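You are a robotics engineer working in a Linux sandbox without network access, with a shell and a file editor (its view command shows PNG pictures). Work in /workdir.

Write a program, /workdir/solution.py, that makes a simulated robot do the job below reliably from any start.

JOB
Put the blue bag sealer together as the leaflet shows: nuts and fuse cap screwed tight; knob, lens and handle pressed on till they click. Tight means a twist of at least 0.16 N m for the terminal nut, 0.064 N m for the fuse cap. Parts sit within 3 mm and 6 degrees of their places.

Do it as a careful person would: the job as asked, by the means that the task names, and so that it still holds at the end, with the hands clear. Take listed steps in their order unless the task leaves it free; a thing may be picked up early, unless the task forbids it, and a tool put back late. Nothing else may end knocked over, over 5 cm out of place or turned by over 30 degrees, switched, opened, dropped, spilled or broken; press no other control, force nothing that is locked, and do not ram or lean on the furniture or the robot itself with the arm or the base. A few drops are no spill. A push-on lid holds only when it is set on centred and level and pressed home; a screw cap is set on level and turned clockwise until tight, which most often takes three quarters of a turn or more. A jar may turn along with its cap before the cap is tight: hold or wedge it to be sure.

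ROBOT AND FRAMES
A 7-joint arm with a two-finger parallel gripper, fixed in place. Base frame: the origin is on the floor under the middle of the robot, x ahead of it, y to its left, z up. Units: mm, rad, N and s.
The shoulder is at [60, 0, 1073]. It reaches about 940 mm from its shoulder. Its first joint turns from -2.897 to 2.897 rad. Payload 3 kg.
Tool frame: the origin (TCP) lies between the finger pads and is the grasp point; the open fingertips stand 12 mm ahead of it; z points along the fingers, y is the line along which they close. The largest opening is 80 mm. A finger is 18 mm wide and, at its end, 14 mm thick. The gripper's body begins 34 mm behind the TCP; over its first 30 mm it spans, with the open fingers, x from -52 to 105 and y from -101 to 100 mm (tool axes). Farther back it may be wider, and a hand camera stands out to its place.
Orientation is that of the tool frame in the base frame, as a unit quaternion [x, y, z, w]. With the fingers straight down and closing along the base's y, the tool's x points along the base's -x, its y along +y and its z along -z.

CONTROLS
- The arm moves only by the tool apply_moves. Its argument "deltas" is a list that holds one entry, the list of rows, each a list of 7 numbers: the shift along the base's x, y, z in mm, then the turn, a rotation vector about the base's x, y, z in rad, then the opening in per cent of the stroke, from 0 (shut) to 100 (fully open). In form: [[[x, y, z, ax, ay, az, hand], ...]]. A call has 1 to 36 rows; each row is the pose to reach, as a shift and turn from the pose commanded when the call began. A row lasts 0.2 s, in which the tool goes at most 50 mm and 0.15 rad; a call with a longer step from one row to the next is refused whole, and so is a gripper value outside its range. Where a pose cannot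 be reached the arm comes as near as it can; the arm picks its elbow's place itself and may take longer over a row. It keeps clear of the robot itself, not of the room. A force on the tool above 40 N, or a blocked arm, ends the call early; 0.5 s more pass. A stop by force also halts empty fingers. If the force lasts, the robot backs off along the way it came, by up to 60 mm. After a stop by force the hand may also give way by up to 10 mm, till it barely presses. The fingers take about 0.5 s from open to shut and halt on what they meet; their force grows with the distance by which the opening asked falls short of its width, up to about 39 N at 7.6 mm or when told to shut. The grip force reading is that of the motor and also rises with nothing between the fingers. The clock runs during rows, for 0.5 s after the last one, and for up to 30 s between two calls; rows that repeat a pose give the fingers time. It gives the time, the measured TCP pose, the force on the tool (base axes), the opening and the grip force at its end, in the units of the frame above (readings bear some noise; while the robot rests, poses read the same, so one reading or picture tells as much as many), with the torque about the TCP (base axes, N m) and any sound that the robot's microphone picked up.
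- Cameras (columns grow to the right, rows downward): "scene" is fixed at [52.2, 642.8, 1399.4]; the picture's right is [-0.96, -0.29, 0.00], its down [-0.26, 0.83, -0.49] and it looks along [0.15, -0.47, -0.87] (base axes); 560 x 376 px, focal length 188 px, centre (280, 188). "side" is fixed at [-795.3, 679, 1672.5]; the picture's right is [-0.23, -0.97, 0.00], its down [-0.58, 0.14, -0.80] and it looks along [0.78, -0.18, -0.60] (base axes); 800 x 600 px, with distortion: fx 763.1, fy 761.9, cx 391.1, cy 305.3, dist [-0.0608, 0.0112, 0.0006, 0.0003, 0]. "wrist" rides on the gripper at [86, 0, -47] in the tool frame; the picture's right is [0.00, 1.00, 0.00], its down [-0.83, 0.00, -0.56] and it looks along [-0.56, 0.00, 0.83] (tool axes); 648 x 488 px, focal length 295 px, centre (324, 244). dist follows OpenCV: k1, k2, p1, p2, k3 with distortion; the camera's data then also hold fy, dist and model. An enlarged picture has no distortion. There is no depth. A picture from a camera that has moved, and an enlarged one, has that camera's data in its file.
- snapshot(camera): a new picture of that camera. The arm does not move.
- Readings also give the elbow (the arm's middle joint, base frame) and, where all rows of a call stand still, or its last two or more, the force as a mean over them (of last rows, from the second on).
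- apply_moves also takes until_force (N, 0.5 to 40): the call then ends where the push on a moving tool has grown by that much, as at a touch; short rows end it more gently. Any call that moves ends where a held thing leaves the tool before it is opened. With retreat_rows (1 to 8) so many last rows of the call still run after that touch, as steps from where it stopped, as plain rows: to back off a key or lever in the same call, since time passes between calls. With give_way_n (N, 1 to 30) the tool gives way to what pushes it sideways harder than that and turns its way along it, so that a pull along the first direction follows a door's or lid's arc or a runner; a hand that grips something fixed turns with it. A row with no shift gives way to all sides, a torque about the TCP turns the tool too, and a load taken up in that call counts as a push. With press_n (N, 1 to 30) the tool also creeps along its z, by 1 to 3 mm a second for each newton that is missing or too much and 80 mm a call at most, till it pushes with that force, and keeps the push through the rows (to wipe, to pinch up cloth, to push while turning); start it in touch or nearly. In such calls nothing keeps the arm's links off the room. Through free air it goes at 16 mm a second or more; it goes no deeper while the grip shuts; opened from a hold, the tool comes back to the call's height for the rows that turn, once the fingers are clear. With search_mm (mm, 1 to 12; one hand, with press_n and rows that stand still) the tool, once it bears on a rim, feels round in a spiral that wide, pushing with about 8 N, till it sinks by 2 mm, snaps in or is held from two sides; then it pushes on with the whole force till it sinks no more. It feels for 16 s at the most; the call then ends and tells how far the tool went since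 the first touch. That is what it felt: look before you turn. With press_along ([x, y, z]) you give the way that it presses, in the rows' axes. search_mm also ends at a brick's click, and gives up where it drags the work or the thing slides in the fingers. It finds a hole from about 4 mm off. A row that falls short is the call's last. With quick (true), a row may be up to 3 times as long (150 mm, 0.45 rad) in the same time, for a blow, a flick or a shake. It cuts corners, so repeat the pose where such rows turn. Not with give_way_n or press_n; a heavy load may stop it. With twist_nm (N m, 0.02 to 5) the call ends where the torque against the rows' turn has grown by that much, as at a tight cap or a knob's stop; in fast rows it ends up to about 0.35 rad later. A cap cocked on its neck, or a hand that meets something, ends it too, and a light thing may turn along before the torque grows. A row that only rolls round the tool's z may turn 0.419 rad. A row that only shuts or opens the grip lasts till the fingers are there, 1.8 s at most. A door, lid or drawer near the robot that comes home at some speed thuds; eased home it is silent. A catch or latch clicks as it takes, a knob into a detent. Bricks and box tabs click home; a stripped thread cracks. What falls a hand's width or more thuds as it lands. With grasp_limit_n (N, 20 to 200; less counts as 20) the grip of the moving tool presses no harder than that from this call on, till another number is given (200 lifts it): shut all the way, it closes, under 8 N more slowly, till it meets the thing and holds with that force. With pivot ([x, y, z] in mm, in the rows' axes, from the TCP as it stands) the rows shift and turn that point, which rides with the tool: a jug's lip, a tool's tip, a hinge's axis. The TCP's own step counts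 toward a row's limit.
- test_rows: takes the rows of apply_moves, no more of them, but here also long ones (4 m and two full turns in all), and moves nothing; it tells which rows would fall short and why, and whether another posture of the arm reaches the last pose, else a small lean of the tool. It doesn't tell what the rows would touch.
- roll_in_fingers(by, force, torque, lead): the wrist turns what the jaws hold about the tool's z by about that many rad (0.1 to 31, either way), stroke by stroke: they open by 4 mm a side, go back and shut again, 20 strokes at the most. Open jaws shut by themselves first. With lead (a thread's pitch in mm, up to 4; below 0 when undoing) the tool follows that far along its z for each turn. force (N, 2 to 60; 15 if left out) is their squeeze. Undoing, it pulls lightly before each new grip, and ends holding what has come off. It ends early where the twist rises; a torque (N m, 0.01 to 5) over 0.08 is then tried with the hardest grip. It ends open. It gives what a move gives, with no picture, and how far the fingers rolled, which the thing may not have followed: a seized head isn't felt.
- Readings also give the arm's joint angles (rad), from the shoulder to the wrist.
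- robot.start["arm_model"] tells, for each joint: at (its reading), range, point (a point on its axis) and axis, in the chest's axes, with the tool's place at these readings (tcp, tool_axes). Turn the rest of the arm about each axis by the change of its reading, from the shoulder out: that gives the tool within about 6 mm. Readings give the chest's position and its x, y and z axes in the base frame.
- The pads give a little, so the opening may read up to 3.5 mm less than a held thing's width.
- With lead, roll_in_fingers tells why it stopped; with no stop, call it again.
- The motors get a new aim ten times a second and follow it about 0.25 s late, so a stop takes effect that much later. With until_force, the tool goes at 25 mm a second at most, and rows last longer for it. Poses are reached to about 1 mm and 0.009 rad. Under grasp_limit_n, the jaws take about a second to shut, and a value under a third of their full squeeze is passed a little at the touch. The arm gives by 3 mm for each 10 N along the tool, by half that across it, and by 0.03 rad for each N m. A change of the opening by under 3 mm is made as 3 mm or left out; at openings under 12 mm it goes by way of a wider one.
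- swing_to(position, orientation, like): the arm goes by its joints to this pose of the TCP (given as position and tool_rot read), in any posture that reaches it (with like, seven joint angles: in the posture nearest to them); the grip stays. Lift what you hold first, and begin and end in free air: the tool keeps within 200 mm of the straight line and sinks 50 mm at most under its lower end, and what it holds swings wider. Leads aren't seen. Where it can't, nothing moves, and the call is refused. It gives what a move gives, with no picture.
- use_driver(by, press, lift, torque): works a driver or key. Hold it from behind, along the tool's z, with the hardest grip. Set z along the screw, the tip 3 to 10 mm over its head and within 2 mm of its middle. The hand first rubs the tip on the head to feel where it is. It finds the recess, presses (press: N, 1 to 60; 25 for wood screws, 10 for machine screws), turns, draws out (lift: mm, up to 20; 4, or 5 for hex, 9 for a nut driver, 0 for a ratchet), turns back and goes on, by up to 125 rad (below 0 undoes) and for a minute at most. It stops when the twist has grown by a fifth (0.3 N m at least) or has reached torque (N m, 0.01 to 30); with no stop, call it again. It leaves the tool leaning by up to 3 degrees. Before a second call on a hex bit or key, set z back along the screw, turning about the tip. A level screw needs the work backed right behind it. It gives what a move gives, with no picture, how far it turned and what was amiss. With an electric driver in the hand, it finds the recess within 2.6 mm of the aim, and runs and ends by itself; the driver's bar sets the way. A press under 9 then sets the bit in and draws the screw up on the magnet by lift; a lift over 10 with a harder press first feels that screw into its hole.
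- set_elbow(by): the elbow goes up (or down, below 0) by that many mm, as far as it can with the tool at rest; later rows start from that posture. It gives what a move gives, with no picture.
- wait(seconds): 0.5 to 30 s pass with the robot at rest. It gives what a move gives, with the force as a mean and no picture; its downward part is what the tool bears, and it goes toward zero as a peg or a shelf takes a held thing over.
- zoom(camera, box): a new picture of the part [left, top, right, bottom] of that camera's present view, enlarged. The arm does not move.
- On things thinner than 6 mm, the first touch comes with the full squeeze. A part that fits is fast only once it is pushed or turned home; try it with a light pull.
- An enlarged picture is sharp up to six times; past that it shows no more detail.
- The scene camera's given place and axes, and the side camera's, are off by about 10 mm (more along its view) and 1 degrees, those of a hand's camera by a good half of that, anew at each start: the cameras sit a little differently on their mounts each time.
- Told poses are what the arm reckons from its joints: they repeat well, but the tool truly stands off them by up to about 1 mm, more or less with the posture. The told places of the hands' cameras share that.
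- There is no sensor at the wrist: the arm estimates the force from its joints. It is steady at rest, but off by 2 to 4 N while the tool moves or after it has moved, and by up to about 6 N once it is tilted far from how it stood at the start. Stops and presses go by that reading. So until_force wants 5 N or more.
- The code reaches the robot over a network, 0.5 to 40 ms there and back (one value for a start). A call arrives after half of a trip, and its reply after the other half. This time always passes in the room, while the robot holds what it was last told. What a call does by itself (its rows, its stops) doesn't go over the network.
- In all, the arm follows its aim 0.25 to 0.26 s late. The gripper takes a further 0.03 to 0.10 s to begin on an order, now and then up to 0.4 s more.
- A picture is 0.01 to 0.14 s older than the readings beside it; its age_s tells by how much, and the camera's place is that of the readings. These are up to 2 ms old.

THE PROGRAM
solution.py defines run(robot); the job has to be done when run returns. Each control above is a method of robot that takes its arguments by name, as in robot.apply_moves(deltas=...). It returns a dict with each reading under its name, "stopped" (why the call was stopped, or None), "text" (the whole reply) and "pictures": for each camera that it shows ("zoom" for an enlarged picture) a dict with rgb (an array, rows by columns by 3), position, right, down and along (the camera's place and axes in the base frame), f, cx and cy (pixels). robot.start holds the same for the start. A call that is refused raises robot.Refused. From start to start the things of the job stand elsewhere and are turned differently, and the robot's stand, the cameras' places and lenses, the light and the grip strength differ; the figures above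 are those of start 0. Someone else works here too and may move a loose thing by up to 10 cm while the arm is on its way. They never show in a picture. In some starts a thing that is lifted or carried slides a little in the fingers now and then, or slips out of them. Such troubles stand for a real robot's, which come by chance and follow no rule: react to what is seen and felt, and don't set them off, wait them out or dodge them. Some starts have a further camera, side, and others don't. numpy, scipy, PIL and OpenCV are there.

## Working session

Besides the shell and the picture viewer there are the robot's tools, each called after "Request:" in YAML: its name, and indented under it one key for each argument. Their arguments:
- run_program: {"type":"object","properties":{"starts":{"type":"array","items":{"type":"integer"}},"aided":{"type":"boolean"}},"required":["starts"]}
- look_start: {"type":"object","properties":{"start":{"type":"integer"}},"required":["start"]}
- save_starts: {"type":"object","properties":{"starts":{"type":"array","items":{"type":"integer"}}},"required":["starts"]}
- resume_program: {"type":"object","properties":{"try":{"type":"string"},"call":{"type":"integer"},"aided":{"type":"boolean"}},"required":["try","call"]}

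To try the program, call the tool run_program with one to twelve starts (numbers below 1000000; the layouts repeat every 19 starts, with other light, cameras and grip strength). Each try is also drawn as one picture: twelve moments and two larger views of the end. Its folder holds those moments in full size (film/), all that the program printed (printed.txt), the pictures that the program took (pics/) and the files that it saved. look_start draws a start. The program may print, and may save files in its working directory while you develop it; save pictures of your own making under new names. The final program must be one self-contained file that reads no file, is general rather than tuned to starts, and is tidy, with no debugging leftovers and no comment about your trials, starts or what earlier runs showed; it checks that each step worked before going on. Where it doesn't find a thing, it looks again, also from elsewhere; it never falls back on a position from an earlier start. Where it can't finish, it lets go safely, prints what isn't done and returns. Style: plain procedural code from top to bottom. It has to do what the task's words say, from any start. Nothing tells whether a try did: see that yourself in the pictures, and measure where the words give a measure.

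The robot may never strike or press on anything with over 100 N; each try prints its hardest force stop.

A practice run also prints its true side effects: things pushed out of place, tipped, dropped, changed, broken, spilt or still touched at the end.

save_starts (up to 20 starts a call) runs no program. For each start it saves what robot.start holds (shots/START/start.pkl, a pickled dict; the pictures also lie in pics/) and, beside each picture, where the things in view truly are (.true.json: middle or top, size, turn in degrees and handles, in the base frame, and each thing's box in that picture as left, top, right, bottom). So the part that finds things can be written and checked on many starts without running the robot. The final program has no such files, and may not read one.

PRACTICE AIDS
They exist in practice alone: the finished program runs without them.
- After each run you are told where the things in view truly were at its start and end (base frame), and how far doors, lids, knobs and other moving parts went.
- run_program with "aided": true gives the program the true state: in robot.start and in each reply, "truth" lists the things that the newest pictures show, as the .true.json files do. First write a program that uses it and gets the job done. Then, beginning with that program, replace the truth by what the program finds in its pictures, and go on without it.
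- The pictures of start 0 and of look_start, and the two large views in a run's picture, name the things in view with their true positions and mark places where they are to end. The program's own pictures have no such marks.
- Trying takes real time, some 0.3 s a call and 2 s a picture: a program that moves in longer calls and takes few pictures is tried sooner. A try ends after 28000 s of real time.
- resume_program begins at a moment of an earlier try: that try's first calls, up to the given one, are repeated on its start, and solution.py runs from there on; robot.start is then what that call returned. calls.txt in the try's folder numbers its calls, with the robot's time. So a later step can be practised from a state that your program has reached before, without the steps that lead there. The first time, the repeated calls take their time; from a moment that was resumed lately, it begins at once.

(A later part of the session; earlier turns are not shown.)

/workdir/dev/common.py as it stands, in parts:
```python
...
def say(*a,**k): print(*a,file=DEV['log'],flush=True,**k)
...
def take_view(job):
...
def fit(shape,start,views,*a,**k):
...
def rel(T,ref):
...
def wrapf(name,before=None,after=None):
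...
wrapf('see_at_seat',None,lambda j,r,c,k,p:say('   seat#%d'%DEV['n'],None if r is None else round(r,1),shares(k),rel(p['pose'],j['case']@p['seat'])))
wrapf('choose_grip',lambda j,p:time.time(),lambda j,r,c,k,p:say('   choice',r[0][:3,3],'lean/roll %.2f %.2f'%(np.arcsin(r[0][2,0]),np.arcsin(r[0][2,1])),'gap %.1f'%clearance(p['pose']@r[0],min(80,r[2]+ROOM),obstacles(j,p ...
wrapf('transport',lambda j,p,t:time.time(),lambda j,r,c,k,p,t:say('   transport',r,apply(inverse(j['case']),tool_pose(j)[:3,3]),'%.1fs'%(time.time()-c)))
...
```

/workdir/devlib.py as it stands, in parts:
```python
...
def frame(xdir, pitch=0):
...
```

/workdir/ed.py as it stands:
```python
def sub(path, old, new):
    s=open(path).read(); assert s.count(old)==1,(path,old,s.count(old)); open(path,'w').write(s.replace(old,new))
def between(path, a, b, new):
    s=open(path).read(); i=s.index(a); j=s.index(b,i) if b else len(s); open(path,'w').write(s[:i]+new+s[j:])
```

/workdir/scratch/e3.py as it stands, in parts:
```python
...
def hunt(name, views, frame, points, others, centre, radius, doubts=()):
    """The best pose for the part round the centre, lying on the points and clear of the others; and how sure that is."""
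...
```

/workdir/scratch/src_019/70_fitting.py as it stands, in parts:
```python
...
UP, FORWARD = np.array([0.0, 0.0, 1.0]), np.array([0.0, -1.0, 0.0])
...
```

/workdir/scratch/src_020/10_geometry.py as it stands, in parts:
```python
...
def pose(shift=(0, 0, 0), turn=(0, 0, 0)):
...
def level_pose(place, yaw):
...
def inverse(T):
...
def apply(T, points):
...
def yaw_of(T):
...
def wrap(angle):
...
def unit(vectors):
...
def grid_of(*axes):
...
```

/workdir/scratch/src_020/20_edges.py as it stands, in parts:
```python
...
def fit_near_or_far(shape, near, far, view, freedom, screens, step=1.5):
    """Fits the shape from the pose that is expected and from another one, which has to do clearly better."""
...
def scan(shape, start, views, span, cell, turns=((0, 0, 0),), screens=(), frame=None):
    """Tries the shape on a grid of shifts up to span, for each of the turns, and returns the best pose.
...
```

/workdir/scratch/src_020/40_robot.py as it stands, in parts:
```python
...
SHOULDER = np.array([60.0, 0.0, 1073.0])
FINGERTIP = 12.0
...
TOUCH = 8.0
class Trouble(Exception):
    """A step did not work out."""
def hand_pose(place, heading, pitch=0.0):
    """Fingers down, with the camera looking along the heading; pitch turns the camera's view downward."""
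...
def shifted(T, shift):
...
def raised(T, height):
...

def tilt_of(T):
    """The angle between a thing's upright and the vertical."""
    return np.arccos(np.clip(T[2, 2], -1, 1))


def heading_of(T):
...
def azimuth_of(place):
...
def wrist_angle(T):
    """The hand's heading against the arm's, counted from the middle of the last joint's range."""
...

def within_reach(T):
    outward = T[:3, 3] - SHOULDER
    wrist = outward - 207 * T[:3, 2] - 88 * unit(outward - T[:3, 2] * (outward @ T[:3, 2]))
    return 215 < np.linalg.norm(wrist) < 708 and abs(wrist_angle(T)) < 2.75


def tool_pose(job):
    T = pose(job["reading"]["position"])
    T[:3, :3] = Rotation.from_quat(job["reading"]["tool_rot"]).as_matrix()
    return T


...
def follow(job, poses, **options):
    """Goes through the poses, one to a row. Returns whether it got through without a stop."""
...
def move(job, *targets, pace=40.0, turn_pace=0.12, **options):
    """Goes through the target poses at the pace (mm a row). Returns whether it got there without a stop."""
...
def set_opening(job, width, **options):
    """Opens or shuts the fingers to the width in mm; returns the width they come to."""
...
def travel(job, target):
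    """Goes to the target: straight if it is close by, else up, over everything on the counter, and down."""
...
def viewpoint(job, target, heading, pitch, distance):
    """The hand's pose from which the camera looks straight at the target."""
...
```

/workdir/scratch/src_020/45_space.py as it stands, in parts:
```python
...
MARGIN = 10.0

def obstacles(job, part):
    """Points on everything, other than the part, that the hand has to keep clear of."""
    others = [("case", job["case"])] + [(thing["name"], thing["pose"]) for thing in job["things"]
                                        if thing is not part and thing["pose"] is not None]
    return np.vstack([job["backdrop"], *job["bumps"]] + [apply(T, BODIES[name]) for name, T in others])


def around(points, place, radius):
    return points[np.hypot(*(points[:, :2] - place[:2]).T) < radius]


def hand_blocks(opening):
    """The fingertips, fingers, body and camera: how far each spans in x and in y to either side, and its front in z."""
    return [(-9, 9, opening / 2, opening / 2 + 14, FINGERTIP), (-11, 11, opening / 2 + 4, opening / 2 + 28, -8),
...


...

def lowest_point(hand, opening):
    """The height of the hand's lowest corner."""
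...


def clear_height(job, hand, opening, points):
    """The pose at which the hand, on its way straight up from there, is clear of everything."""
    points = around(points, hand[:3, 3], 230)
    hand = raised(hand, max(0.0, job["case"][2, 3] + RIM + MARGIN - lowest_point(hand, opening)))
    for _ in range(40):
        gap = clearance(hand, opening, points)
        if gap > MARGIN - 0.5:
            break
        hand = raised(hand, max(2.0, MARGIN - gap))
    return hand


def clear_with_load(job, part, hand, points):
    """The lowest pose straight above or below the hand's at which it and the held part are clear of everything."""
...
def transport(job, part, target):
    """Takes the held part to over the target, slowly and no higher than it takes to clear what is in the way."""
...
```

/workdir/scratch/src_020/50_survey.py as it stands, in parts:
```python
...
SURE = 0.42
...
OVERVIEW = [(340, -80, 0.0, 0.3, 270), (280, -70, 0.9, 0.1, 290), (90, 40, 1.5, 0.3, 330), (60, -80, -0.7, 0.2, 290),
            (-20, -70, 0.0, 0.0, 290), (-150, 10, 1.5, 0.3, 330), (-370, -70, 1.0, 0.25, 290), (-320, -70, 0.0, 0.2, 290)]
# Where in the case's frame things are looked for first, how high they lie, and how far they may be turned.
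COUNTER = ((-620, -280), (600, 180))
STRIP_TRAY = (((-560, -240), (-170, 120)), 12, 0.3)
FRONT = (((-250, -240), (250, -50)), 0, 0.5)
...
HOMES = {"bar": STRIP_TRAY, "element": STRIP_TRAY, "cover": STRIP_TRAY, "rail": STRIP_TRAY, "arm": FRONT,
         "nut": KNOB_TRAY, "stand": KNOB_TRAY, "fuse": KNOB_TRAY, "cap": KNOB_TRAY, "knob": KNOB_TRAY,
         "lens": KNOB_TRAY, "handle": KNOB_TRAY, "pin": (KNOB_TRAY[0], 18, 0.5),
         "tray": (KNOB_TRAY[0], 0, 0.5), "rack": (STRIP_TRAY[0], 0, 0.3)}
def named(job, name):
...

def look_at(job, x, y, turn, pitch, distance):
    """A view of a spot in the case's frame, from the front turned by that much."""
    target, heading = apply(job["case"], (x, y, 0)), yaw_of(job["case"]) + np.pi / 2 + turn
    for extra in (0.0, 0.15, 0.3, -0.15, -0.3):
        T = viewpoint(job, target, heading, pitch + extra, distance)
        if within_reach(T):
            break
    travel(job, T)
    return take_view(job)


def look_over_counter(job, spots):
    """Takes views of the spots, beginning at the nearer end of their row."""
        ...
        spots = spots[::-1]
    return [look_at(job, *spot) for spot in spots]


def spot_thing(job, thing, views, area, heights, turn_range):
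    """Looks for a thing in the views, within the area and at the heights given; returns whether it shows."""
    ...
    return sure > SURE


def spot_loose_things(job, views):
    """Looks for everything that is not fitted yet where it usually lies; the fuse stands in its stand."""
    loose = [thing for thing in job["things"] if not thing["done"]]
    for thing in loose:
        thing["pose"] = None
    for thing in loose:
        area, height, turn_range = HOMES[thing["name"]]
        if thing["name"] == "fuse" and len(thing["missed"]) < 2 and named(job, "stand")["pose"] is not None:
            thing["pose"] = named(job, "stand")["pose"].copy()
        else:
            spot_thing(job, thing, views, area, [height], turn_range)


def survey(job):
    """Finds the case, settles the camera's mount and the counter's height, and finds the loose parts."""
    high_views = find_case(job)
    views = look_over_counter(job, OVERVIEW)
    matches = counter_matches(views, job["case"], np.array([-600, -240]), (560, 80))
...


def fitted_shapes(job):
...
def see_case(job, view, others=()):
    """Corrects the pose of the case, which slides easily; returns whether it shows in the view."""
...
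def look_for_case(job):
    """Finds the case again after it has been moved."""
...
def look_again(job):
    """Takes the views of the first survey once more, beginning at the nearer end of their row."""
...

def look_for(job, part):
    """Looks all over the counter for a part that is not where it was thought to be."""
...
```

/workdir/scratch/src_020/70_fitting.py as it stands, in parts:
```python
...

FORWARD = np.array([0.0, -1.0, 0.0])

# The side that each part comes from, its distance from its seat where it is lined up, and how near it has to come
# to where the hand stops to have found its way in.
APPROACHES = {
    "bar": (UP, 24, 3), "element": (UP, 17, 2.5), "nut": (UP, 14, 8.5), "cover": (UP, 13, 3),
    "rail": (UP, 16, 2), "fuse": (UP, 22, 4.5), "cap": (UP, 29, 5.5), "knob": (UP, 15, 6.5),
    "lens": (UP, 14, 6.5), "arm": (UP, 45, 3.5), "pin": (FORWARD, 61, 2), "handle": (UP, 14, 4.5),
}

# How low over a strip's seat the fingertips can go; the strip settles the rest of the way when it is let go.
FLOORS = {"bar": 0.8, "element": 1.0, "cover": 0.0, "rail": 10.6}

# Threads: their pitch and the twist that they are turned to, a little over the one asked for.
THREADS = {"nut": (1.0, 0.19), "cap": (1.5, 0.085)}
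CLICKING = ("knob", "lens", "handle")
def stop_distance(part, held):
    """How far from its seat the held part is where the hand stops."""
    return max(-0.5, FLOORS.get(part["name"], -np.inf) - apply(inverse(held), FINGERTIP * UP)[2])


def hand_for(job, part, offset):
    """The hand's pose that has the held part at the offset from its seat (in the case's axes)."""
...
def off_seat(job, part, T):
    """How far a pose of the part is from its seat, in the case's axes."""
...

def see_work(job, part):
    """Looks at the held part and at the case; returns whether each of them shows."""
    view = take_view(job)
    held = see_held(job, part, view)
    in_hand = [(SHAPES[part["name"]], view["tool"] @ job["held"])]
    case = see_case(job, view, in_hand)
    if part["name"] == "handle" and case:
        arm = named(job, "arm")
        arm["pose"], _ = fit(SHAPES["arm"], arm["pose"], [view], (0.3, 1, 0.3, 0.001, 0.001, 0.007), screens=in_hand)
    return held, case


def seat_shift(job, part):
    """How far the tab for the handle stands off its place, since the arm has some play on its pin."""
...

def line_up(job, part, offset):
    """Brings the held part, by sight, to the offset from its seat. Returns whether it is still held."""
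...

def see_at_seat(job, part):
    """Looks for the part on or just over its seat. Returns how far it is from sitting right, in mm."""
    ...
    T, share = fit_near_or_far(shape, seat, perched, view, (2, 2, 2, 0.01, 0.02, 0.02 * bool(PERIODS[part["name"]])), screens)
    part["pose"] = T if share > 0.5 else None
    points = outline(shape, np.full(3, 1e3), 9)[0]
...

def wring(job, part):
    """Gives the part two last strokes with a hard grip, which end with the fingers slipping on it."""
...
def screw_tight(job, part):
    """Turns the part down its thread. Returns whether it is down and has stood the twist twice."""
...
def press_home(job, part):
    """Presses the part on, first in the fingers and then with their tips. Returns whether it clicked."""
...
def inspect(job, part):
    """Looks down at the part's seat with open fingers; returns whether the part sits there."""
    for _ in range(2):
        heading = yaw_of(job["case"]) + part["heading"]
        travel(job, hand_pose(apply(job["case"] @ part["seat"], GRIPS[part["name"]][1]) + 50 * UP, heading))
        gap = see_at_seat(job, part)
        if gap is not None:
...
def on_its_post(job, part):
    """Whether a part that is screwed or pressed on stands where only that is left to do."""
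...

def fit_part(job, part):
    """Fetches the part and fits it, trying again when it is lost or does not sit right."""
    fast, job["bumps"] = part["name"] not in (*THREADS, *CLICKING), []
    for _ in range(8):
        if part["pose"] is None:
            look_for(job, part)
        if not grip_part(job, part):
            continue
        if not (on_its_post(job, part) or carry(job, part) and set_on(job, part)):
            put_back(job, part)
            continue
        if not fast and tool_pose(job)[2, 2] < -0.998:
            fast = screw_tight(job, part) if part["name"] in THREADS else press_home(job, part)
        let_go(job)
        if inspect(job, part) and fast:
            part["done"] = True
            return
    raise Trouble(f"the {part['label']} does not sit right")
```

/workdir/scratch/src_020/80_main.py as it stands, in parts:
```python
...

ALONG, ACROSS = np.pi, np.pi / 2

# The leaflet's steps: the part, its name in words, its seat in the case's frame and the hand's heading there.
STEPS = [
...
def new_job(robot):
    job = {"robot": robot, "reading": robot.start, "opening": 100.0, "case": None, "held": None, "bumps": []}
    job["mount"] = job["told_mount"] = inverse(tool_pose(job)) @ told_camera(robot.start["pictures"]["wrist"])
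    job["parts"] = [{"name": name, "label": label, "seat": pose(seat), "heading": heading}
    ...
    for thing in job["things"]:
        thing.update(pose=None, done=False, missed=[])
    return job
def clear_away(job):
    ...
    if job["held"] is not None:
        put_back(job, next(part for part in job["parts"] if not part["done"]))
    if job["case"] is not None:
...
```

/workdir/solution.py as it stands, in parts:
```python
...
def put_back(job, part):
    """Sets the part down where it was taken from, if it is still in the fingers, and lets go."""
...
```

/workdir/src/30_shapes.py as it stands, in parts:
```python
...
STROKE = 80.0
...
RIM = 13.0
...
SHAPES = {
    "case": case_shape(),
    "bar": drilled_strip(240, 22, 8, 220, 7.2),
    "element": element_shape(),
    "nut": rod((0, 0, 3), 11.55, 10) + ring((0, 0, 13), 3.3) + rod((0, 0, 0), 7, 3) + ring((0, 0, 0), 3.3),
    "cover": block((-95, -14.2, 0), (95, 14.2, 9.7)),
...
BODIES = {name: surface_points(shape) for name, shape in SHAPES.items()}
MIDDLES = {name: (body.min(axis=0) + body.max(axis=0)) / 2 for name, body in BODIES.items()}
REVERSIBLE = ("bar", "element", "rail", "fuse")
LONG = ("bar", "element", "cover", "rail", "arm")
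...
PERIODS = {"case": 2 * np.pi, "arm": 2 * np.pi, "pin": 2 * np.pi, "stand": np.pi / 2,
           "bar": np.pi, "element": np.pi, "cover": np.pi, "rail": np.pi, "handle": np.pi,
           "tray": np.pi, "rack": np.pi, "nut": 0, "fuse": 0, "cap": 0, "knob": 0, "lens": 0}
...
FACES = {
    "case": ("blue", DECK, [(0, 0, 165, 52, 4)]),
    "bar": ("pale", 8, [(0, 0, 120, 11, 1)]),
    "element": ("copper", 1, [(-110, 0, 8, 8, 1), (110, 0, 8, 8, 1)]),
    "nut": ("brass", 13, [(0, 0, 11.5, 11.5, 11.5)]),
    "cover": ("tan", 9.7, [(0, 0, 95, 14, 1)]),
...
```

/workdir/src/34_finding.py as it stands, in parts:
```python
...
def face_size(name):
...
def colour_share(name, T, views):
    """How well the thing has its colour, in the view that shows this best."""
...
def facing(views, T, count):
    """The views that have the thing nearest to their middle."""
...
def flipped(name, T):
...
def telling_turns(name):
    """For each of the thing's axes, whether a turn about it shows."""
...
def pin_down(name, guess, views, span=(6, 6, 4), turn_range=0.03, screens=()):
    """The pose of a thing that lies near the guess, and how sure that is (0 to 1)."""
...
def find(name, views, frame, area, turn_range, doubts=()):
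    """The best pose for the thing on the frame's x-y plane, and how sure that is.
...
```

```bash
cd /workdir && cp -r src scratch/src_pre21 && cat > /tmp/e1.py <<'EOF'
from ed import *
# ---- robot
between('src/40_robot.py','def within_reach(T):','def tool_pose(job):','''def within_reach(T):
    outward = T[:3, 3] - SHOULDER
    wrist = outward - 207 * T[:3, 2] - 88 * unit(outward - T[:3, 2] * (outward @ T[:3, 2]))
    ahead, aside, _ = level_pose((0, 0, 0), -azimuth_of(T[:3, 3]))[:3, :3] @ T[:3, 2]
    return 215 < np.linalg.norm(wrist) < 708 and ahead < 0.74 and abs(wrist_angle(T)) + abs(aside) < 2.75


''')
sub('src/40_robot.py','''def tilt_of(T):''','''def backed(T, distance):
    return T @ pose((0, 0, -distance))


def tilt_of(T):''')
# ---- space
between('src/45_space.py','def obstacles(job, part):','def around(','''def other_things(job, part):
    """The name and pose of everything on the counter that has been found, other than the part."""
    return [("case", job["case"])] + [(thing["name"], thing["pose"]) for thing in job["things"]
                                      if thing is not part and thing["pose"] is not None]


def obstacles(job, part):
    """Points on everything, other than the part, that the hand has to keep clear of."""
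    return np.vstack([job["backdrop"], *job["bumps"]] + [apply(T, BODIES[name]) for name, T in other_things(job, part)])


''')
between('src/45_space.py','def hand_blocks(opening):','def lowest_point(','''def hand_blocks(opening, shut=0.0):
    """The fingertips and fingers with the room that they sweep as they shut, the body and the camera:
    how far each spans in x and in y to either side, and its front in z."""
    return [(-9, 9, shut / 2, opening / 2 + 14, FINGERTIP), (-11, 11, shut / 2 + 4, opening / 2 + 28, -8),
            (-35, 35, -101, 101, -37), (-52, 105, -45, 45, -37)]


def clearance(hand, opening, points, shut=0.0):
    """The least gap between the points and the hand as it comes in to that pose."""
    x, y, z = apply(inverse(hand), points).T
    return min(np.max([back - x, x - ahead, inner - np.abs(y), np.abs(y) - outer, z - front], axis=0).min(initial=99.0)
               for back, ahead, inner, outer, front in hand_blocks(opening, shut))


''')
sub('src/45_space.py','''def clear_height(job, hand, opening, points):
    """The pose at which the hand, on its way straight up from there, is clear of everything."""
    points = around(points, hand[:3, 3], 230)
    hand = raised(hand, max(0.0, job["case"][2, 3] + RIM + MARGIN - lowest_point(hand, opening)))
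    for _ in range(40):
        gap = clearance(hand, opening, points)
        if gap > MARGIN - 0.5:
            break
        hand = raised(hand, max(2.0, MARGIN - gap))
    return hand
''','''def clear_height(job, hand, opening, points, margin=MARGIN):
    """The pose at which the hand, on its way straight up from there, is clear of everything by the margin."""
    points = around(points, hand[:3, 3], 230)
    hand = raised(hand, max(0.0, job["case"][2, 3] + 2 * margin - lowest_point(hand, opening)))
    for _ in range(60):
        gap = clearance(hand, opening, points)
        if gap > margin - 0.5:
            break
        hand = raised(hand, max(2.0, margin - gap))
    return hand
''')
# ---- survey
between('src/50_survey.py','def look_for(job, part):',None,'''def hunt_round(job, part, views, spot, radius):
    """The best pose for the part within the radius of a spot in the case's frame, and how sure that is."""
    others = [(name, T) for name, T in other_things(job, part)
              if len(around(apply(inverse(job["case"]) @ T, BODIES[name]), spot, radius + face_size(part["name"]) + 40))]
    points = np.vstack([job["backdrop"]] + [apply(T, BODIES[name]) for name, T in others])
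    return hunt(part["name"], views, job["case"], points, [(SHAPES[name], T) for name, T in others], spot[:2], radius,
                [(place, 0.12) for place in part["missed"]])


def look_round(job, spot, distance):
    """Three views of a spot in the case's frame, from different sides."""
    views = [look_at(job, *spot, turn, pitch, distance) for turn, pitch in ((1.1, 0.3), (0.2, 0.1), (-0.8, 0.35))]
    if np.hypot(*spot[:2]) < 200 and distance > 250:
        see_case(job, views[1])
    return views


def confirm(job, part, T, sure):
    """Looks closely at what may be the part, to tell how it lies; returns whether it is the part."""
    if sure < 0.6 * SURE:
        return False
    spot = apply(inverse(job["case"]) @ T, MIDDLES[part["name"]])
    views = look_round(job, spot, 190 + 0.5 * face_size(part["name"]))
    T, sure = hunt_round(job, part, views, spot, 12 + 0.15 * face_size(part["name"]))
    if sure > SURE:
        part["pose"] = T
    else:
        part["missed"].append(T[:3, 3])
    return sure > SURE


def look_for(job, part):
    """Looks for a part that is not where it was thought to be: round where it last was, then all over the counter."""
    job["opening"] = 100.0
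    if part["last"] is not None:
        spot = apply(inverse(job["case"]), part["last"]) * (1, 1, 0)
        views = look_round(job, spot, 340)
        for radius in (70, 170, 170):
            if confirm(job, part, *hunt_round(job, part, views, spot, radius)):
                return
    for turn in (0.0, -0.5):
        views = look_over_counter(job, [(x, y, own + turn, *rest) for x, y, own, *rest in OVERVIEW]) if turn else look_again(job)
        if not see_case(job, facing(views, job["case"], 1)[0]):
            look_for_case(job)
        spot_loose_things(job, views)
        if part["pose"] is not None:
            return
        found = [hunt_round(job, part, facing(views, job["case"] @ pose(spot), 3), spot, 170)
                 for spot in grid_of(np.arange(-480, 481, 240), (-130, 80), [0])]
        if any(confirm(job, part, *candidate) for candidate in sorted(found, key=lambda candidate: -candidate[1])[:3]):
            return
    raise Trouble(f"the {part['label']} is not in sight")
''')
sub('src/50_survey.py','''def look_at(job, x, y, turn, pitch, distance):
    """A view of a spot in the case's frame, from the front turned by that much."""
    target, heading = apply(job["case"], (x, y, 0)), yaw_of(job["case"]) + np.pi / 2 + turn
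    for extra in (0.0, 0.15, 0.3, -0.15, -0.3):
        T = viewpoint(job, target, heading, pitch + extra, distance)
        if within_reach(T):
            break
    travel(job, T)
''','''def look_at(job, x, y, z, turn, pitch, distance):
    """A view of a spot in the case's frame, from the front turned by that much."""
    target, heading = apply(job["case"], (x, y, z)), yaw_of(job["case"]) + np.pi / 2 + turn
    for extra in (0.0, 0.15, 0.3, -0.15, -0.3):
        T = viewpoint(job, target, heading, pitch + extra, distance)
        if within_reach(T):
            break
    travel(job, clear_height(job, T, STROKE, obstacles(job, None)))
''')
sub('src/50_survey.py','''    return [look_at(job, *spot) for spot in spots]''','''    return [look_at(job, x, y, 0, *rest) for x, y, *rest in spots]''')
sub('src/50_survey.py','''COUNTER = ((-620, -280), (600, 180))
''','')
between('src/50_survey.py','def spot_thing(','def survey(job):','''def spot_loose_things(job, views):
    """Looks for everything that is not fitted yet where it usually lies; the fuse stands in its stand."""
    loose = [thing for thing in job["things"] if not thing["done"]]
    for thing in loose:
        thing["pose"] = None
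    for thing in loose:
        area, height, turn_range = HOMES[thing["name"]]
        doubts = [(place, 0.12) for place in thing["missed"]]
        doubts += [(T[:3, 3], 1.0) for name, T in other_things(job, thing) if name == thing["name"]]
        if thing["name"] == "fuse" and thing["last"] is None and named(job, "stand")["pose"] is not None:
            thing["pose"] = named(job, "stand")["pose"].copy()
            continue
        T, sure = find(thing["name"], views, raised(job["case"], height), area, turn_range, doubts)
        thing["pose"] = T if sure > SURE else None


''')
sub('src/80_main.py','''"held": None, "bumps": []}''','''"held": None,
           "bumps": [], "backdrop": np.zeros((0, 3))}''')
sub('src/80_main.py','''pose=None, done=False''','''pose=None, last=None, done=False''')
EOF
./py /tmp/e1.py && grep -n "fuse" runs/020_start7/dev.txt | head; sed -n '/^## fuse$/,/^## timer/p' runs/020_start7/dev.txt | cut -c1-260 | head -40
```

```text
1:  spotted [('stand', (416, -146, 3, 0.03)), ('tray', (351, -76, -2, 0.04)), ('bar', (-360, -168, 12, -0.07)), ('element', (-357, -126, 12, -0.07)), ('nut', (353, -169, 4, -0.0)), ('nut', (291, -156, 4, -0.0)), ('cover', (-354, -82, 11, -0.07)), ('rail', (-349, 2, 11, -0.07)), ('rail', (-352, -38, 12, -0.07)), ('fuse', (416, -146, 3, 0.03)), ('cap', (288, -92, 4, -0.0)), ('knob', (348, -90, 3, -0.0)), ('lens', (234, -25, 0, 0.0)), ('arm', (48, -142, 0, 0.15)), ('pin', (412, -49, 18, 0.02)), ('handle', (308, -18, 5, 0.04))]
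92:  spotted [('stand', (415, -146, 3, 0.03)), ('tray', (353, -79, -3, 0.04)), ('nut', (290, -156, 4, -0.0)), ('nut', (263, -131, 4, -0.0)), ('cover', (-356, -78, 12, -0.06)), ('rail', (-351, 4, 11, -0.06)), ('rail', (-354, -35, 12, -0.07)), ('fuse', (415, -146, 3, 0.03)), ('cap', (288, -92, 5, -0.0)), ('knob', (347, -90, 3, 0.0)), ('lens', (234, -25, 1, 0.0)), ('arm', (47, -142, 0, 0.15)), ('pin', (412, -49, 18, 0.02)), ('handle', (308, -18, 5, 0.04))]
245:## fuse
249:  !! LOOK_FOR fuse
251:  spotted [('stand', (349, -39, 17, -0.01)), ('tray', (291, 36, -1, -0.02)), ('fuse', (349, -39, 17, -0.01)), ('cap', None), ('knob', None), ('lens', None), ('arm', (58, -142, 1, 0.15)), ('pin', (375, 69, 22, -0.05)), ('handle', (299, 105, 13, -0.13))]
256:  !! LOOK_FOR fuse
258:  spotted [('stand', (349, -39, 17, -0.01)), ('tray', (291, 36, -1, -0.02)), ('fuse', None), ('cap', None), ('knob', None), ('lens', None), ('arm', (58, -142, 1, 0.15)), ('pin', None), ('handle', (299, 105, 13, -0.14))]
260:  spotted [('stand', (350, -40, 19, -0.0)), ('tray', (287, 32, 5, -0.01)), ('fuse', None), ('cap', (229, 20, 17, 0.0)), ('knob', None), ('lens', None), ('arm', (58, -142, 1, 0.15)), ('pin', None), ('handle', (299, 105, 13, -0.12))]
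261:TROUBLE the fuse is not in sight
266:  spotted [('stand', (349, -39, 17, -0.01)), ('tray', (291, 36, 0, -0.02)), ('fuse', None), ('cap', None), ('knob', None), ('lens', None), ('arm', (58, -142, 1, 0.15)), ('pin', (375, 69, 22, -0.05)), ('handle', (299, 105, 13, -0.13))]
## fuse
   choice [ 0.  0. 32.] lean/roll -0.00 0.00 gap 7.5 0.1s
   look#354 False 0.10 0.10 None at None
  grip False w 79.8 force 0.2 at [ 426.3 -147.2  169.1 heading 1.86 wrist 0.06
  !! LOOK_FOR fuse
   case#364 True 0.57 0.57 [-0.3 -0.6 -0.7] [ 0  0 -2]
  spotted [('stand', (349, -39, 17, -0.01)), ('tray', (291, 36, -1, -0.02)), ('fuse', (349, -39, 17, -0.01)), ('cap', None), ('knob', None), ('lens', None), ('arm', (58, -142, 1, 0.15)), ('pin', (375, 69, 22, -0.05)), ('handle', (299, 105, 13, -0.13))]
  found [349.4 -38.9  17.1] [ 0  0 -8]
   choice [ 0.  0. 32.] lean/roll -0.00 0.00 gap 7.5 0.1s
   look#372 False 0.55 0.53 None at None
  grip False w 79.8 force 0.0 at [349.7 -39.4 184.  heading 2.08 wrist 0.10
  !! LOOK_FOR fuse
   case#382 True 0.59 0.59 [ 0.  -0.1  0.2] [ 0  0 -1]
  spotted [('stand', (349, -39, 17, -0.01)), ('tray', (291, 36, -1, -0.02)), ('fuse', None), ('cap', None), ('knob', None), ('lens', None), ('arm', (58, -142, 1, 0.15)), ('pin', None), ('handle', (299, 105, 13, -0.14))]
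   case#396 True 0.59 0.58 [ 0.1 -0.1 -0.3] [0 0 1]
  spotted [('stand', (350, -40, 19, -0.0)), ('tray', (287, 32, 5, -0.01)), ('fuse', None), ('cap', (229, 20, 17, 0.0)), ('knob', None), ('lens', None), ('arm', (58, -142, 1, 0.15)), ('pin', None), ('handle', (299, 105, 13, -0.12))]
TROUBLE the fuse is not in sight
== state 9 after call 404 t 989.5 real 1217
## timer knob
```

```bash
cd /workdir && cat > src/55_grips.py <<'EOF'


# ---------------------------------------------------------------- choosing a grip

# How each part is gripped: its width there, the TCP's place in its frame, how far the fingertips then reach down
# its sides, and the places along it between which the grip may shift.
GRIPS = {
    "bar": (22, (30, 0, 14), 6, (-90, 90)), "element": (6, (80, 0, 6.5), 6.5, (-90, 90)),
    "cover": (28.4, (30, 0, 10), 11.7, (-80, 80)), "rail": (13, (30, 0, 15), 6, (-70, 70)),
    "arm": (36, (20, 0, 31), 15, (10, 30)), "nut": (23, (0, 0, 15.5), 9.5, None), "fuse": (6.2, (0, 0, 32), 12, None),
    "cap": (23.3, (0, 0, 22), 14, None), "knob": (25, (0, 0, 15), 9, None), "lens": (17, (0, 0, 15), 7, None),
    "pin": (16, (0, -3, 3), 9, None), "handle": (46, (0, 0, 17), 11, None),
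}
ROOM = 10.0
PIVOT = pose((0, 0, 7))
LEANS, PITCHES = (0, -0.08, -0.16, -0.24, 0.12, 0.24), (-0.4, -0.25, 0, 0.3, 0.55, 0.75)
ROLLS = {roll: pose(turn=(roll, 0, 0)) for roll in (0, -0.12, 0.12, -0.22, 0.22, -0.32, 0.32)}
ATTITUDES = np.array([hand_pose((0, 0, 0), 0, pitch) @ pose(turn=(roll, 0, 0))
                      for pitch, roll in grid_of(np.arange(-12, 25), np.arange(-28, 29)) * 0.05])
HEADROOM = np.array([-lowest_point(attitude, 30) for attitude in ATTITUDES])


def slant_of(name, up):
    """How far a part is from lying as it does in the sealer, given the vertical in its own frame."""
    if name == "pin":
        return np.arcsin(np.clip(np.abs(up[..., 1]), 0, 1))
    return np.arccos(np.clip(np.abs(up[..., 2]) if name in REVERSIBLE else up[..., 2], -1, 1))


def symmetries(name):
    """The motions after which a part is the same."""
    turns = [level_pose((0, 0, 0), turn) for turn in np.arange(0, 6.2, PERIODS[name] or np.pi / 12)]
    return turns + [flipped(name, T) for T in turns if name in REVERSIBLE]


def pinches(name):
    """The places to pinch a part: a cost, the hand's pose in the part's frame, the width and the fingertips' reach."""
    width, place, overlap, span = GRIPS[name]
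    if span:
        return [(0.05 * abs(along - place[0]), hand_pose((along, 0, place[2]), np.pi), width, overlap)
                for along in np.arange(span[0], span[1] + 1, 10)]
    if name == "pin":
        return [(0, hand_pose(place, np.pi / 2), width, overlap), (8, hand_pose(place, -np.pi / 2), width, overlap)]
    if name == "handle":
        return [(0, hand_pose(place, 0), width, overlap), (5, hand_pose(place, np.pi / 2), 72, overlap)]
    return [(0.4 * lower, hand_pose(place - lower * UP, 0), width, overlap + lower)
            for lower in ((0, 5, 10) if name == "fuse" else (0,))]


def side_pinches(name):
    """Further places to pinch a part that has to be tipped over."""
    width, _, overlap, span = GRIPS[name]
    if name == "pin":
        return [(0, pose(turn=(-np.pi / 2, 0, 0)) @ hand_pose((0, 0, 62), heading), 6, 10) for heading in (1.57, -1.57)]
    if not span or name == "element":
        return []
    low, high = 15 * (name == "arm"), FACES[name][1]
    return [(0.05 * abs(along), pose((along, 0, (low + high) / 2), (side * np.pi / 2, 0, 0))
             @ hand_pose((0, 0, width / 2 + FINGERTIP - min(overlap, 9)), heading), high - low, min(overlap, 9))
            for along in np.arange(-span[1], span[1] + 1, 20) for side in (-1, 1) for heading in (0, np.pi)]


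def pinch_variants(name, overlap, leans):
    """Ways to lean and shift the hand on a pinch: a cost, the lean, the change of pose and how deep the pads bite."""
    contact, variants = np.outer(np.arange(FINGERTIP - overlap, 20), UP), []
    for lean, lift, aside in grid_of(leans, (0, 2, 4, 6), (0,) if PERIODS[name] else (0, -3, 3)):
        change = PIVOT @ pose(turn=(0, lean, 0)) @ inverse(PIVOT) @ pose((aside, 0, -lift))
        x, _, z = apply(inverse(change), contact).T
        variants.append((1.5 * lift + 0.8 * abs(aside), lean, change, np.minimum(9 - np.abs(x), FINGERTIP - z).max()))
    return variants


def grip_choices(job, part, places, most_lean, price):
    """The ways to grip the part, the cheapest first: a cost, the hand's pose in the part's frame, the part's pose
    in the hand once the fingers have shut and squared it, and its width. Price tells the cost of the latter pose."""
    name, usual, choices = part["name"], yaw_of(job["case"]) + np.pi / 2 + 0.4, []
    for cost, pinch, width, overlap in places:
        for same in symmetries(name):
            hand = part["pose"] @ same @ pinch
            plumb = np.arctan2(-hand[2, 0], -hand[2, 2])
            leans = [lean for lean in np.r_[LEANS, wrap(plumb + np.array(PITCHES))]
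                     if abs(lean) <= most_lean and -0.6 < wrap(lean - plumb) < 0.9 and abs(hand[2, 1]) < 0.6]
            for extra, lean, change, bite in pinch_variants(name, overlap, leans):
                held = inverse(pinch @ change)
                extra += cost + price(held) + 1.5 * abs(wrap(heading_of(hand) - usual)) + 4 * abs(wrap(lean - plumb))
                choices += [(extra + 35 * abs(roll) + 4 * max(0, 4 - bite + abs(roll) * width / 2),
                             same @ pinch @ change @ rolled, held, width) for roll, rolled in ROLLS.items()
                            if bite - abs(roll) * width / 2 > 2 and (not roll or abs(lean) < 0.3)]
    return sorted(choices, key=lambda choice: choice[0])


def best_attitude(name, held, slant):
    """The cost of letting a part go so that it comes to lie better than at that slant, and the hand's attitude for it."""
    tipping = np.arctan2(*np.ptp(BODIES[name][:, 1:], axis=0))
    limit = (tipping if slant < np.pi - tipping else np.pi - tipping) - 0.15
    slants = slant_of(name, ATTITUDES[:, 2, :3] @ held[:3, :3])
    costs = 25 * slants + 200 * (slants > limit) + HEADROOM
    return costs.min(), ATTITUDES[costs.argmin()]


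def seat_for(job, part, held):
    """The part's seat, turned in the way that suits the hand best among those that fit."""
    seat = job["case"] @ part["seat"]
    period = PERIODS[part["name"]]
    turn = wrap(yaw_of(job["case"]) + part["heading"] - heading_of(seat @ inverse(held)))
    return seat @ pose(turn=(0, 0, period * np.round(turn / period) if period else turn))


def crowding(job, hand, width, points):
    """The cost of the hand coming close to things; it is high where it would touch them."""
    opening = min(STROKE, width + ROOM)
    if not within_reach(hand) or lowest_point(hand, opening) < job["case"][2, 3] + 0.3:
        return np.inf
    gap = clearance(hand, opening, points, width - 4)
    return 2 * max(0.0, 3 - gap) + 60 * (gap < 0.3)


def crowding_at_seat(job, part, held, width, points):
    hand = raised(seat_for(job, part, held) @ inverse(held), stop_distance(part, held) + 0.5)
    return 20 * max(0.0, min(-0.2 - clearance(hand, width + 6, points, width - 4), 4)) if within_reach(hand) else np.inf


def choose_grip(job, part):
    """The best way to grip the part: the hand's pose in the part's frame, the part's pose in the hand, its width,
    and whether it can go straight to its seat in that grip or has to be set down first."""
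    name, points, best = part["name"], obstacles(job, part), (np.inf,)
    here, there = (around(points, T[:3, 3], 215 if name in LONG else 140) for T in (part["pose"], job["case"] @ part["seat"]))
    slant, free_lean = slant_of(name, part["pose"][2, :3]), 0.3 if name in (*LONG, "pin") else np.pi
    plans = [(True, pinches(name), min(free_lean, 1.25 if name == "fuse" else 0.5), lambda held: 22 * np.arccos(-held[2, 2])),
             (False, pinches(name) + side_pinches(name), free_lean, lambda held: 20 + best_attitude(name, held, slant)[0])]
    for direct, *plan in plans:
        for cost, grip, held, width in grip_choices(job, part, *plan) if best[0] > 40 else []:
            if cost > best[0]:
                break
            cost += crowding(job, part["pose"] @ grip, width, here)
            if direct and cost < best[0]:
                cost += crowding_at_seat(job, part, held, width, there)
            best = (cost, grip, held, width, direct) if cost < best[0] else best
    if len(best) == 1:
        raise Trouble(f"the {part['label']} is out of reach")
    return best[1:]
EOF
cat > src/60_fetch.py <<'EOF'


# ---------------------------------------------------------------- fetching a part and setting it down

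def screens_for(job, part):
    """The shapes that may hide some of the part."""
    stand = named(job, "stand")["pose"]
    screens = [(SHAPES["case"], job["case"])] + fitted_shapes(job)
    return screens + ([(SHAPES["stand"], stand)] if part["name"] == "fuse" and stand is not None else [])


def lose(part, place):
    """Notes that the part has to be looked for, round that place first."""
    part["pose"], part["last"] = None, place


def look_closely(job, part, views):
    """Takes one more view of a loose part and corrects its pose; returns whether it is still there."""
    views.append(take_view(job))
    T, sure = pin_down(part["name"], part["pose"], views, (6, 6, 2), screens=screens_for(job, part))
    _, still = pin_down(part["name"], T, views[-1:], (0, 0, 0), 0.0, screens_for(job, part))
    if min(sure, still) < 0.8 * SURE:
        part["missed"].append(part["pose"][:3, 3])
        lose(part, part["pose"][:3, 3])
        return False
    part["pose"] = T
    return True


def look_from_above(job, part, hand, height, views):
    """Looks at the part with the open hand upright, that far over its pose; returns whether the part is there."""
    above = hand_pose(hand[:3, 3] + height * UP, heading_of(hand))
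    above = above if within_reach(above) else raised(hand, height)
    job["opening"] = 100.0
    travel(job, clear_height(job, above, STROKE, obstacles(job, None)))
    return look_closely(job, part, views)


def feel_way(job, target, pace):
    """Goes to the target until the hand touches something; returns how far short of it the hand stays."""
    for _ in range(2):
        move(job, target, pace=pace, until_force=TOUCH)
        short = np.linalg.norm(tool_pose(job)[:3, 3] - target[:3, 3])
        if short < 1.5:
            break
    return short


def let_go(job):
    set_opening(job, job["reading"]["width"] + 8)
    back = backed(tool_pose(job), 22)
    move(job, back, raised(back, 23), pace=10)
    set_opening(job, STROKE)
    job["held"] = None


def holding(job):
    return job["held"] is not None and job["reading"]["width"] > job["width"] - 2.5


def close_in(job, hand, opening):
    """Brings the fingers round a part; returns whether nothing was in their way."""
    job["opening"] = 100 * opening / STROKE
    near = clear_height(job, backed(hand, 28), opening, obstacles(job, None), MARGIN / 2)
    if near[2, 2] > -0.95:
        travel(job, near)
    else:
        move(job, near, pace=8)
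    return feel_way(job, hand, 5) < 3.5


def grip_part(job, part):
    """Looks at the part on the way down and takes hold of it. Returns whether it is in the fingers."""
    views = []
    if not look_from_above(job, part, part["pose"] @ choose_grip(job, part)[0], 135, views):
        return False
    grip, held, width, job["direct"] = choose_grip(job, part)
    if not look_from_above(job, part, part["pose"] @ grip, 45, views):
        return False
    hand, opening = part["pose"] @ grip, min(STROKE, width + ROOM)
    part.setdefault("home", part["pose"])
    if close_in(job, hand, opening):
        shut = set_opening(job, 0, grasp_limit_n=200)
        if width - 4.5 < shut < width + 0.6 + 20 * abs((held @ grip)[2, 1]):
            job["held"], job["width"] = held, min(shut, width)
            job["held"][[0, 2], 3] += (inverse(tool_pose(job)) @ hand)[[0, 2], 3]
            return True
    if job["reading"]["width"] > width:
        job["bumps"].append(apply(tool_pose(job), grid_of((-6, 6), (-opening / 2 - 7, opening / 2 + 7), [FINGERTIP])))
    job["opening"] = 100 * opening / STROKE
    let_go(job)
    return False


def see_held(job, part, view):
    """Corrects where the part sits in the fingers, in which it may have slid; returns whether it shows there."""
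    name, start, screens = part["name"], view["tool"] @ job["held"], screens_for(job, part)
    closing = np.abs(job["held"][1, :3]) > 0.7
    freedom = np.r_[np.where(closing, 0.3, 1.0), np.where(closing, 0.02, 0.004) * telling_turns(name)]
    if not PERIODS[name]:
        freedom = np.array([1, 1, 0.5, 0.005, 0.005, 0])
    tilts = np.outer(np.linspace(-0.24, 0.24, 17), (0, 1, 0))
    slid = scan(SHAPES[name], start, [view], (3 * (name in LONG), 0, 9), 1.0, tilts, screens, view["tool"])
    T, share = fit_near_or_far(SHAPES[name], start, slid, view, freedom, screens, 0.8)
    if share > 0.35:
        job["held"] = inverse(view["tool"]) @ T
    return share > 0.25 and holding(job)


def lift(job, part):
    """Lifts the gripped part clear; returns whether it has come along."""
    move(job, clear_with_load(job, part, tool_pose(job), obstacles(job, part)), pace=6)
    return see_held(job, part, take_view(job))


def set_down(job, part):
    """Sets the held part down where it first lay, as nearly the right way up as the hand can turn it."""
    name, home, points = part["name"], part["home"], obstacles(job, part)
    attitude = best_attitude(name, job["held"], slant_of(name, part["pose"][2, :3]))[1]
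    choices = []
    for turn in np.arange(0, 6.2, np.pi if name in LONG else np.pi / 8):
        hand = level_pose((0, 0, 0), yaw_of(home) - yaw_of(attitude @ job["held"]) + turn) @ attitude
        place = apply(home, MIDDLES[name]) - apply(hand @ job["held"], MIDDLES[name])
        place[2] = apply(home, BODIES[name])[:, 2].min() - apply(hand @ job["held"], BODIES[name])[:, 2].min()
        hand = clear_height(job, shifted(hand, place), job["width"] + ROOM, points, 1.0)
        choices.append((hand[2, 3] + 2 * abs(wrist_angle(hand) - wrist_angle(tool_pose(job))) + 500 * (not within_reach(hand)), hand))
    hand = min(choices, key=lambda choice: choice[0])[1]
    if transport(job, part, hand):
        feel_way(job, hand, 3)


def give_up_hold(job, part):
    """Sets the part down if it is still in the fingers, and lets go."""
    if holding(job):
        set_down(job, part)
    lose(part, apply(tool_pose(job) @ job["held"], MIDDLES[part["name"]]))
    let_go(job)
EOF
cat > /tmp/e2.py <<'EOF'
from ed import *
p='src/70_fitting.py'
between(p,'# How low over a strip','# Threads:','''# How low over a part's seat the fingertips can go; the part settles the rest of the way when it is let go.
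FLOORS = {"bar": 0.8, "element": 1.0, "cover": 0.0, "rail": 10.6, "fuse": 18.6}

# The arm hides the case below it, so the case is looked at from beside the arm's seat.
ARM_LOOKOUT = np.array([0.0, -70.0, 0.0])

''')
sub(p,'''    return max(-0.5, FLOORS.get(part["name"], -np.inf) - apply(inverse(held), FINGERTIP * UP)[2])''',
'''    tips = apply(inverse(held), grid_of((-8, 8), [0], [FINGERTIP]))
    return max(-0.5, FLOORS.get(part["name"], -np.inf) - tips[:, 2].min())''')
between(p,'def see_work(job, part):','def seat_shift(','''def see_work(job, part):
    """Looks at the held part and at the case; returns whether the case shows."""
    view = take_view(job)
    see_held(job, part, view)
    in_hand = [(SHAPES[part["name"]], view["tool"] @ job["held"])]
    case = see_case(job, view, in_hand)
    if part["name"] == "handle" and case:
        arm = named(job, "arm")
        arm["pose"], _ = fit(SHAPES["arm"], arm["pose"], [view], (0.3, 1, 0.3, 0.001, 0.001, 0.007), screens=in_hand)
    return case


''')
between(p,'def line_up(job, part, offset):','def see_at_seat(','''def gap_between(name, first, second):
    """The greatest distance between like points of a part in two poses."""
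    return np.linalg.norm(apply(first, BODIES[name]) - apply(second, BODIES[name]), axis=1).max()


def line_up(job, part, offset):
    """Brings the held part, by sight, to the offset from its seat. Returns whether it is still held."""
    for _ in range(4):
        move(job, hand_for(job, part, offset + seat_shift(job, part)), pace=10, until_force=2 * TOUCH)
        if not holding(job):
            return False
        if part["name"] == "arm":
            see_held(job, part, take_view(job))
        else:
            see_work(job, part)
        wanted = hand_for(job, part, offset + seat_shift(job, part))
        if gap_between(part["name"], tool_pose(job) @ job["held"], wanted @ job["held"]) < 1.0:
            break
    return holding(job)


def carry(job, part):
    """Carries the lifted part to above its seat. Returns whether it is still held."""
    side, hover, _ = APPROACHES[part["name"]]
    for _ in range(3):
        if not transport(job, part, hand_for(job, part, side * hover + ARM_LOOKOUT * (part["name"] == "arm"))):
            return False
        if see_work(job, part) or not holding(job):
            return holding(job)
        look_for_case(job)
    raise Trouble("the sealer's case does not show clearly")


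def weave_arm_in(job, part):
    """Lowers the arm's hinge end into the bracket while swaying it from side to side, since the fit is close."""
    heights = np.arange(43, 32, -0.5)
    sways = 1.6 * np.sin(np.arange(len(heights)) * np.pi / 3)
    follow(job, [hand_for(job, part, (0, sway, height)) for sway, height in zip(sways, heights)], until_force=2 * TOUCH)


def set_on(job, part):
    """Lines the held part up and feels it into its place. Returns whether it went in."""
    side, hover, inside = APPROACHES[part["name"]]
    across = np.array([(1, 0, 0), np.cross(side, (1, 0, 0))])
    for dither in np.array([(0, 0), (0, 0), (0, 0.8), (0, -0.8), (0.8, 0), (-0.8, 0)]) @ across:
        if not line_up(job, part, side * hover + dither):
            return False
        if part["name"] == "arm":
            weave_arm_in(job, part)
        stop = stop_distance(part, job["held"])
        feel_way(job, hand_for(job, part, side * stop + dither + seat_shift(job, part)), 2.5)
        see_held(job, part, take_view(job))
        if not holding(job) or off_seat(job, part, tool_pose(job) @ job["held"]) @ side < stop + inside:
            return holding(job)
    move(job, hand_for(job, part, side * hover), pace=10)
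    return False


''')
between(p,'''    part["pose"] = T if share > 0.5 else None''','def wring(','''    if share * min(1.0, colour_share(part["name"], T, [view]) / 0.2) < (0.3 if FACES[part["name"]][0] == "black" else 0.45):
        lose(part, seat[:3, 3])
        return np.inf
    part["pose"] = T
    return gap_between(part["name"], T, seat)


''')
sub(p,'''        heading = yaw_of(job["case"]) + part["heading"]
        travel(job, hand_pose(apply(job["case"] @ part["seat"], GRIPS[part["name"]][1]) + 50 * UP, heading))
''','''        heading, height = (ACROSS, 90) if part["name"] == "arm" else (part["heading"], 50)
        place = apply(job["case"] @ part["seat"], GRIPS[part["name"]][1]) + height * UP
        travel(job, hand_pose(place, yaw_of(job["case"]) + heading))
''')
between(p,'def fit_part(job, part):',None,'''def fit_part(job, part):
    """Fetches the part and fits it, trying again when it is lost or does not sit right."""
    fast, job["bumps"] = part["name"] not in (*THREADS, *CLICKING), []
    for _ in range(10):
        if part["pose"] is None:
            look_for(job, part)
        if not grip_part(job, part):
            continue
        if on_its_post(job, part) or lift(job, part) and job["direct"] and carry(job, part) and set_on(job, part):
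            if not fast and tool_pose(job)[2, 2] < -0.998:
                fast = screw_tight(job, part) if part["name"] in THREADS else press_home(job, part)
            let_go(job)
        else:
            give_up_hold(job, part)
            if np.hypot(*off_seat(job, part, pose(part["last"]))[:2]) > 30:
                continue
        if inspect(job, part) and fast:
            part["done"] = True
            return
    raise Trouble(f"the {part['label']} does not sit right")
''')
sub('src/80_main.py','put_back(job, next','give_up_hold(job, next')
sub('src/80_main.py','''ALONG, ACROSS = np.pi, np.pi / 2

''','')
sub(p,'''FORWARD = np.array([0.0, -1.0, 0.0])
''','''FORWARD = np.array([0.0, -1.0, 0.0])
ALONG, ACROSS = np.pi, np.pi / 2
''')
sub('dev/skip.py','put_back','give_up_hold')
sub('dev/common.py','''wrapf('choose_grip',lambda j,p:time.time(),lambda j,r,c,k,p:say('   choice',r[0][:3,3],'lean/roll %.2f %.2f'%(np.arcsin(r[0][2,0]),np.arcsin(r[0][2,1])),'gap %.1f'%clearance(p['pose']@r[0],min(80,r[2]+ROOM),obstacles(j,p)),'%.1fs'%(time.time()-c)))''',
'''wrapf('choose_grip',lambda j,p:time.time(),lambda j,r,c,k,p:say('   choice',r[0][:3,3],'direct' if r[3] else '!! REGRASP','lean/roll %.2f %.2f'%(np.arctan2(r[1][0,2],-r[1][2,2]),np.arcsin((r[1]@r[0])[2,1])),'pitch %.2f'%np.arcsin((p['pose']@r[0])[2,0]),'gap %.1f'%clearance(p['pose']@r[0],min(80,r[2]+ROOM),obstacles(j,p),r[2]-4),'%.1fs'%(time.time()-c)))
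wrapf('hunt_round',lambda j,*a:time.time(),lambda j,r,c,k,p,v,s,rad:say('   hunt',[x['n'] for x in v],s,int(rad),'-> %.2f'%r[1],rel(r[0],j['case']),'slant %.2f'%slant_of(p['name'],r[0][2,:3]),'%.1fs'%(time.time()-c)))
wrapf('set_down',None,lambda j,r,c,k,p:say('  !! SET_DOWN at',apply(inverse(j['case']),tool_pose(j)[:3,3]),'hand z',tool_pose(j)[2,:3].round(2).tolist(),'slant %.2f'%slant_of(p['name'],(tool_pose(j)@j['held'])[2,:3]),'low %.1f'%(apply(tool_pose(j)@j['held'],BODIES[p['name']])[:,2].min()-j['case'][2,3])))''')
EOF
./py /tmp/e2.py && ./build.sh dev/common.py dev/skip.py && ls runs/020_start9 | head -30
```

```text
calls.txt
dev.txt
film
film.png
log.pkl
overview.pkl
pics
printed.txt
solution.py
state_0.pkl
state_1.pkl
state_10.pkl
state_11.pkl
state_12.pkl
state_2.pkl
state_3.pkl
state_4.pkl
state_5.pkl
state_6.pkl
state_7.pkl
state_8.pkl
state_9.pkl
```

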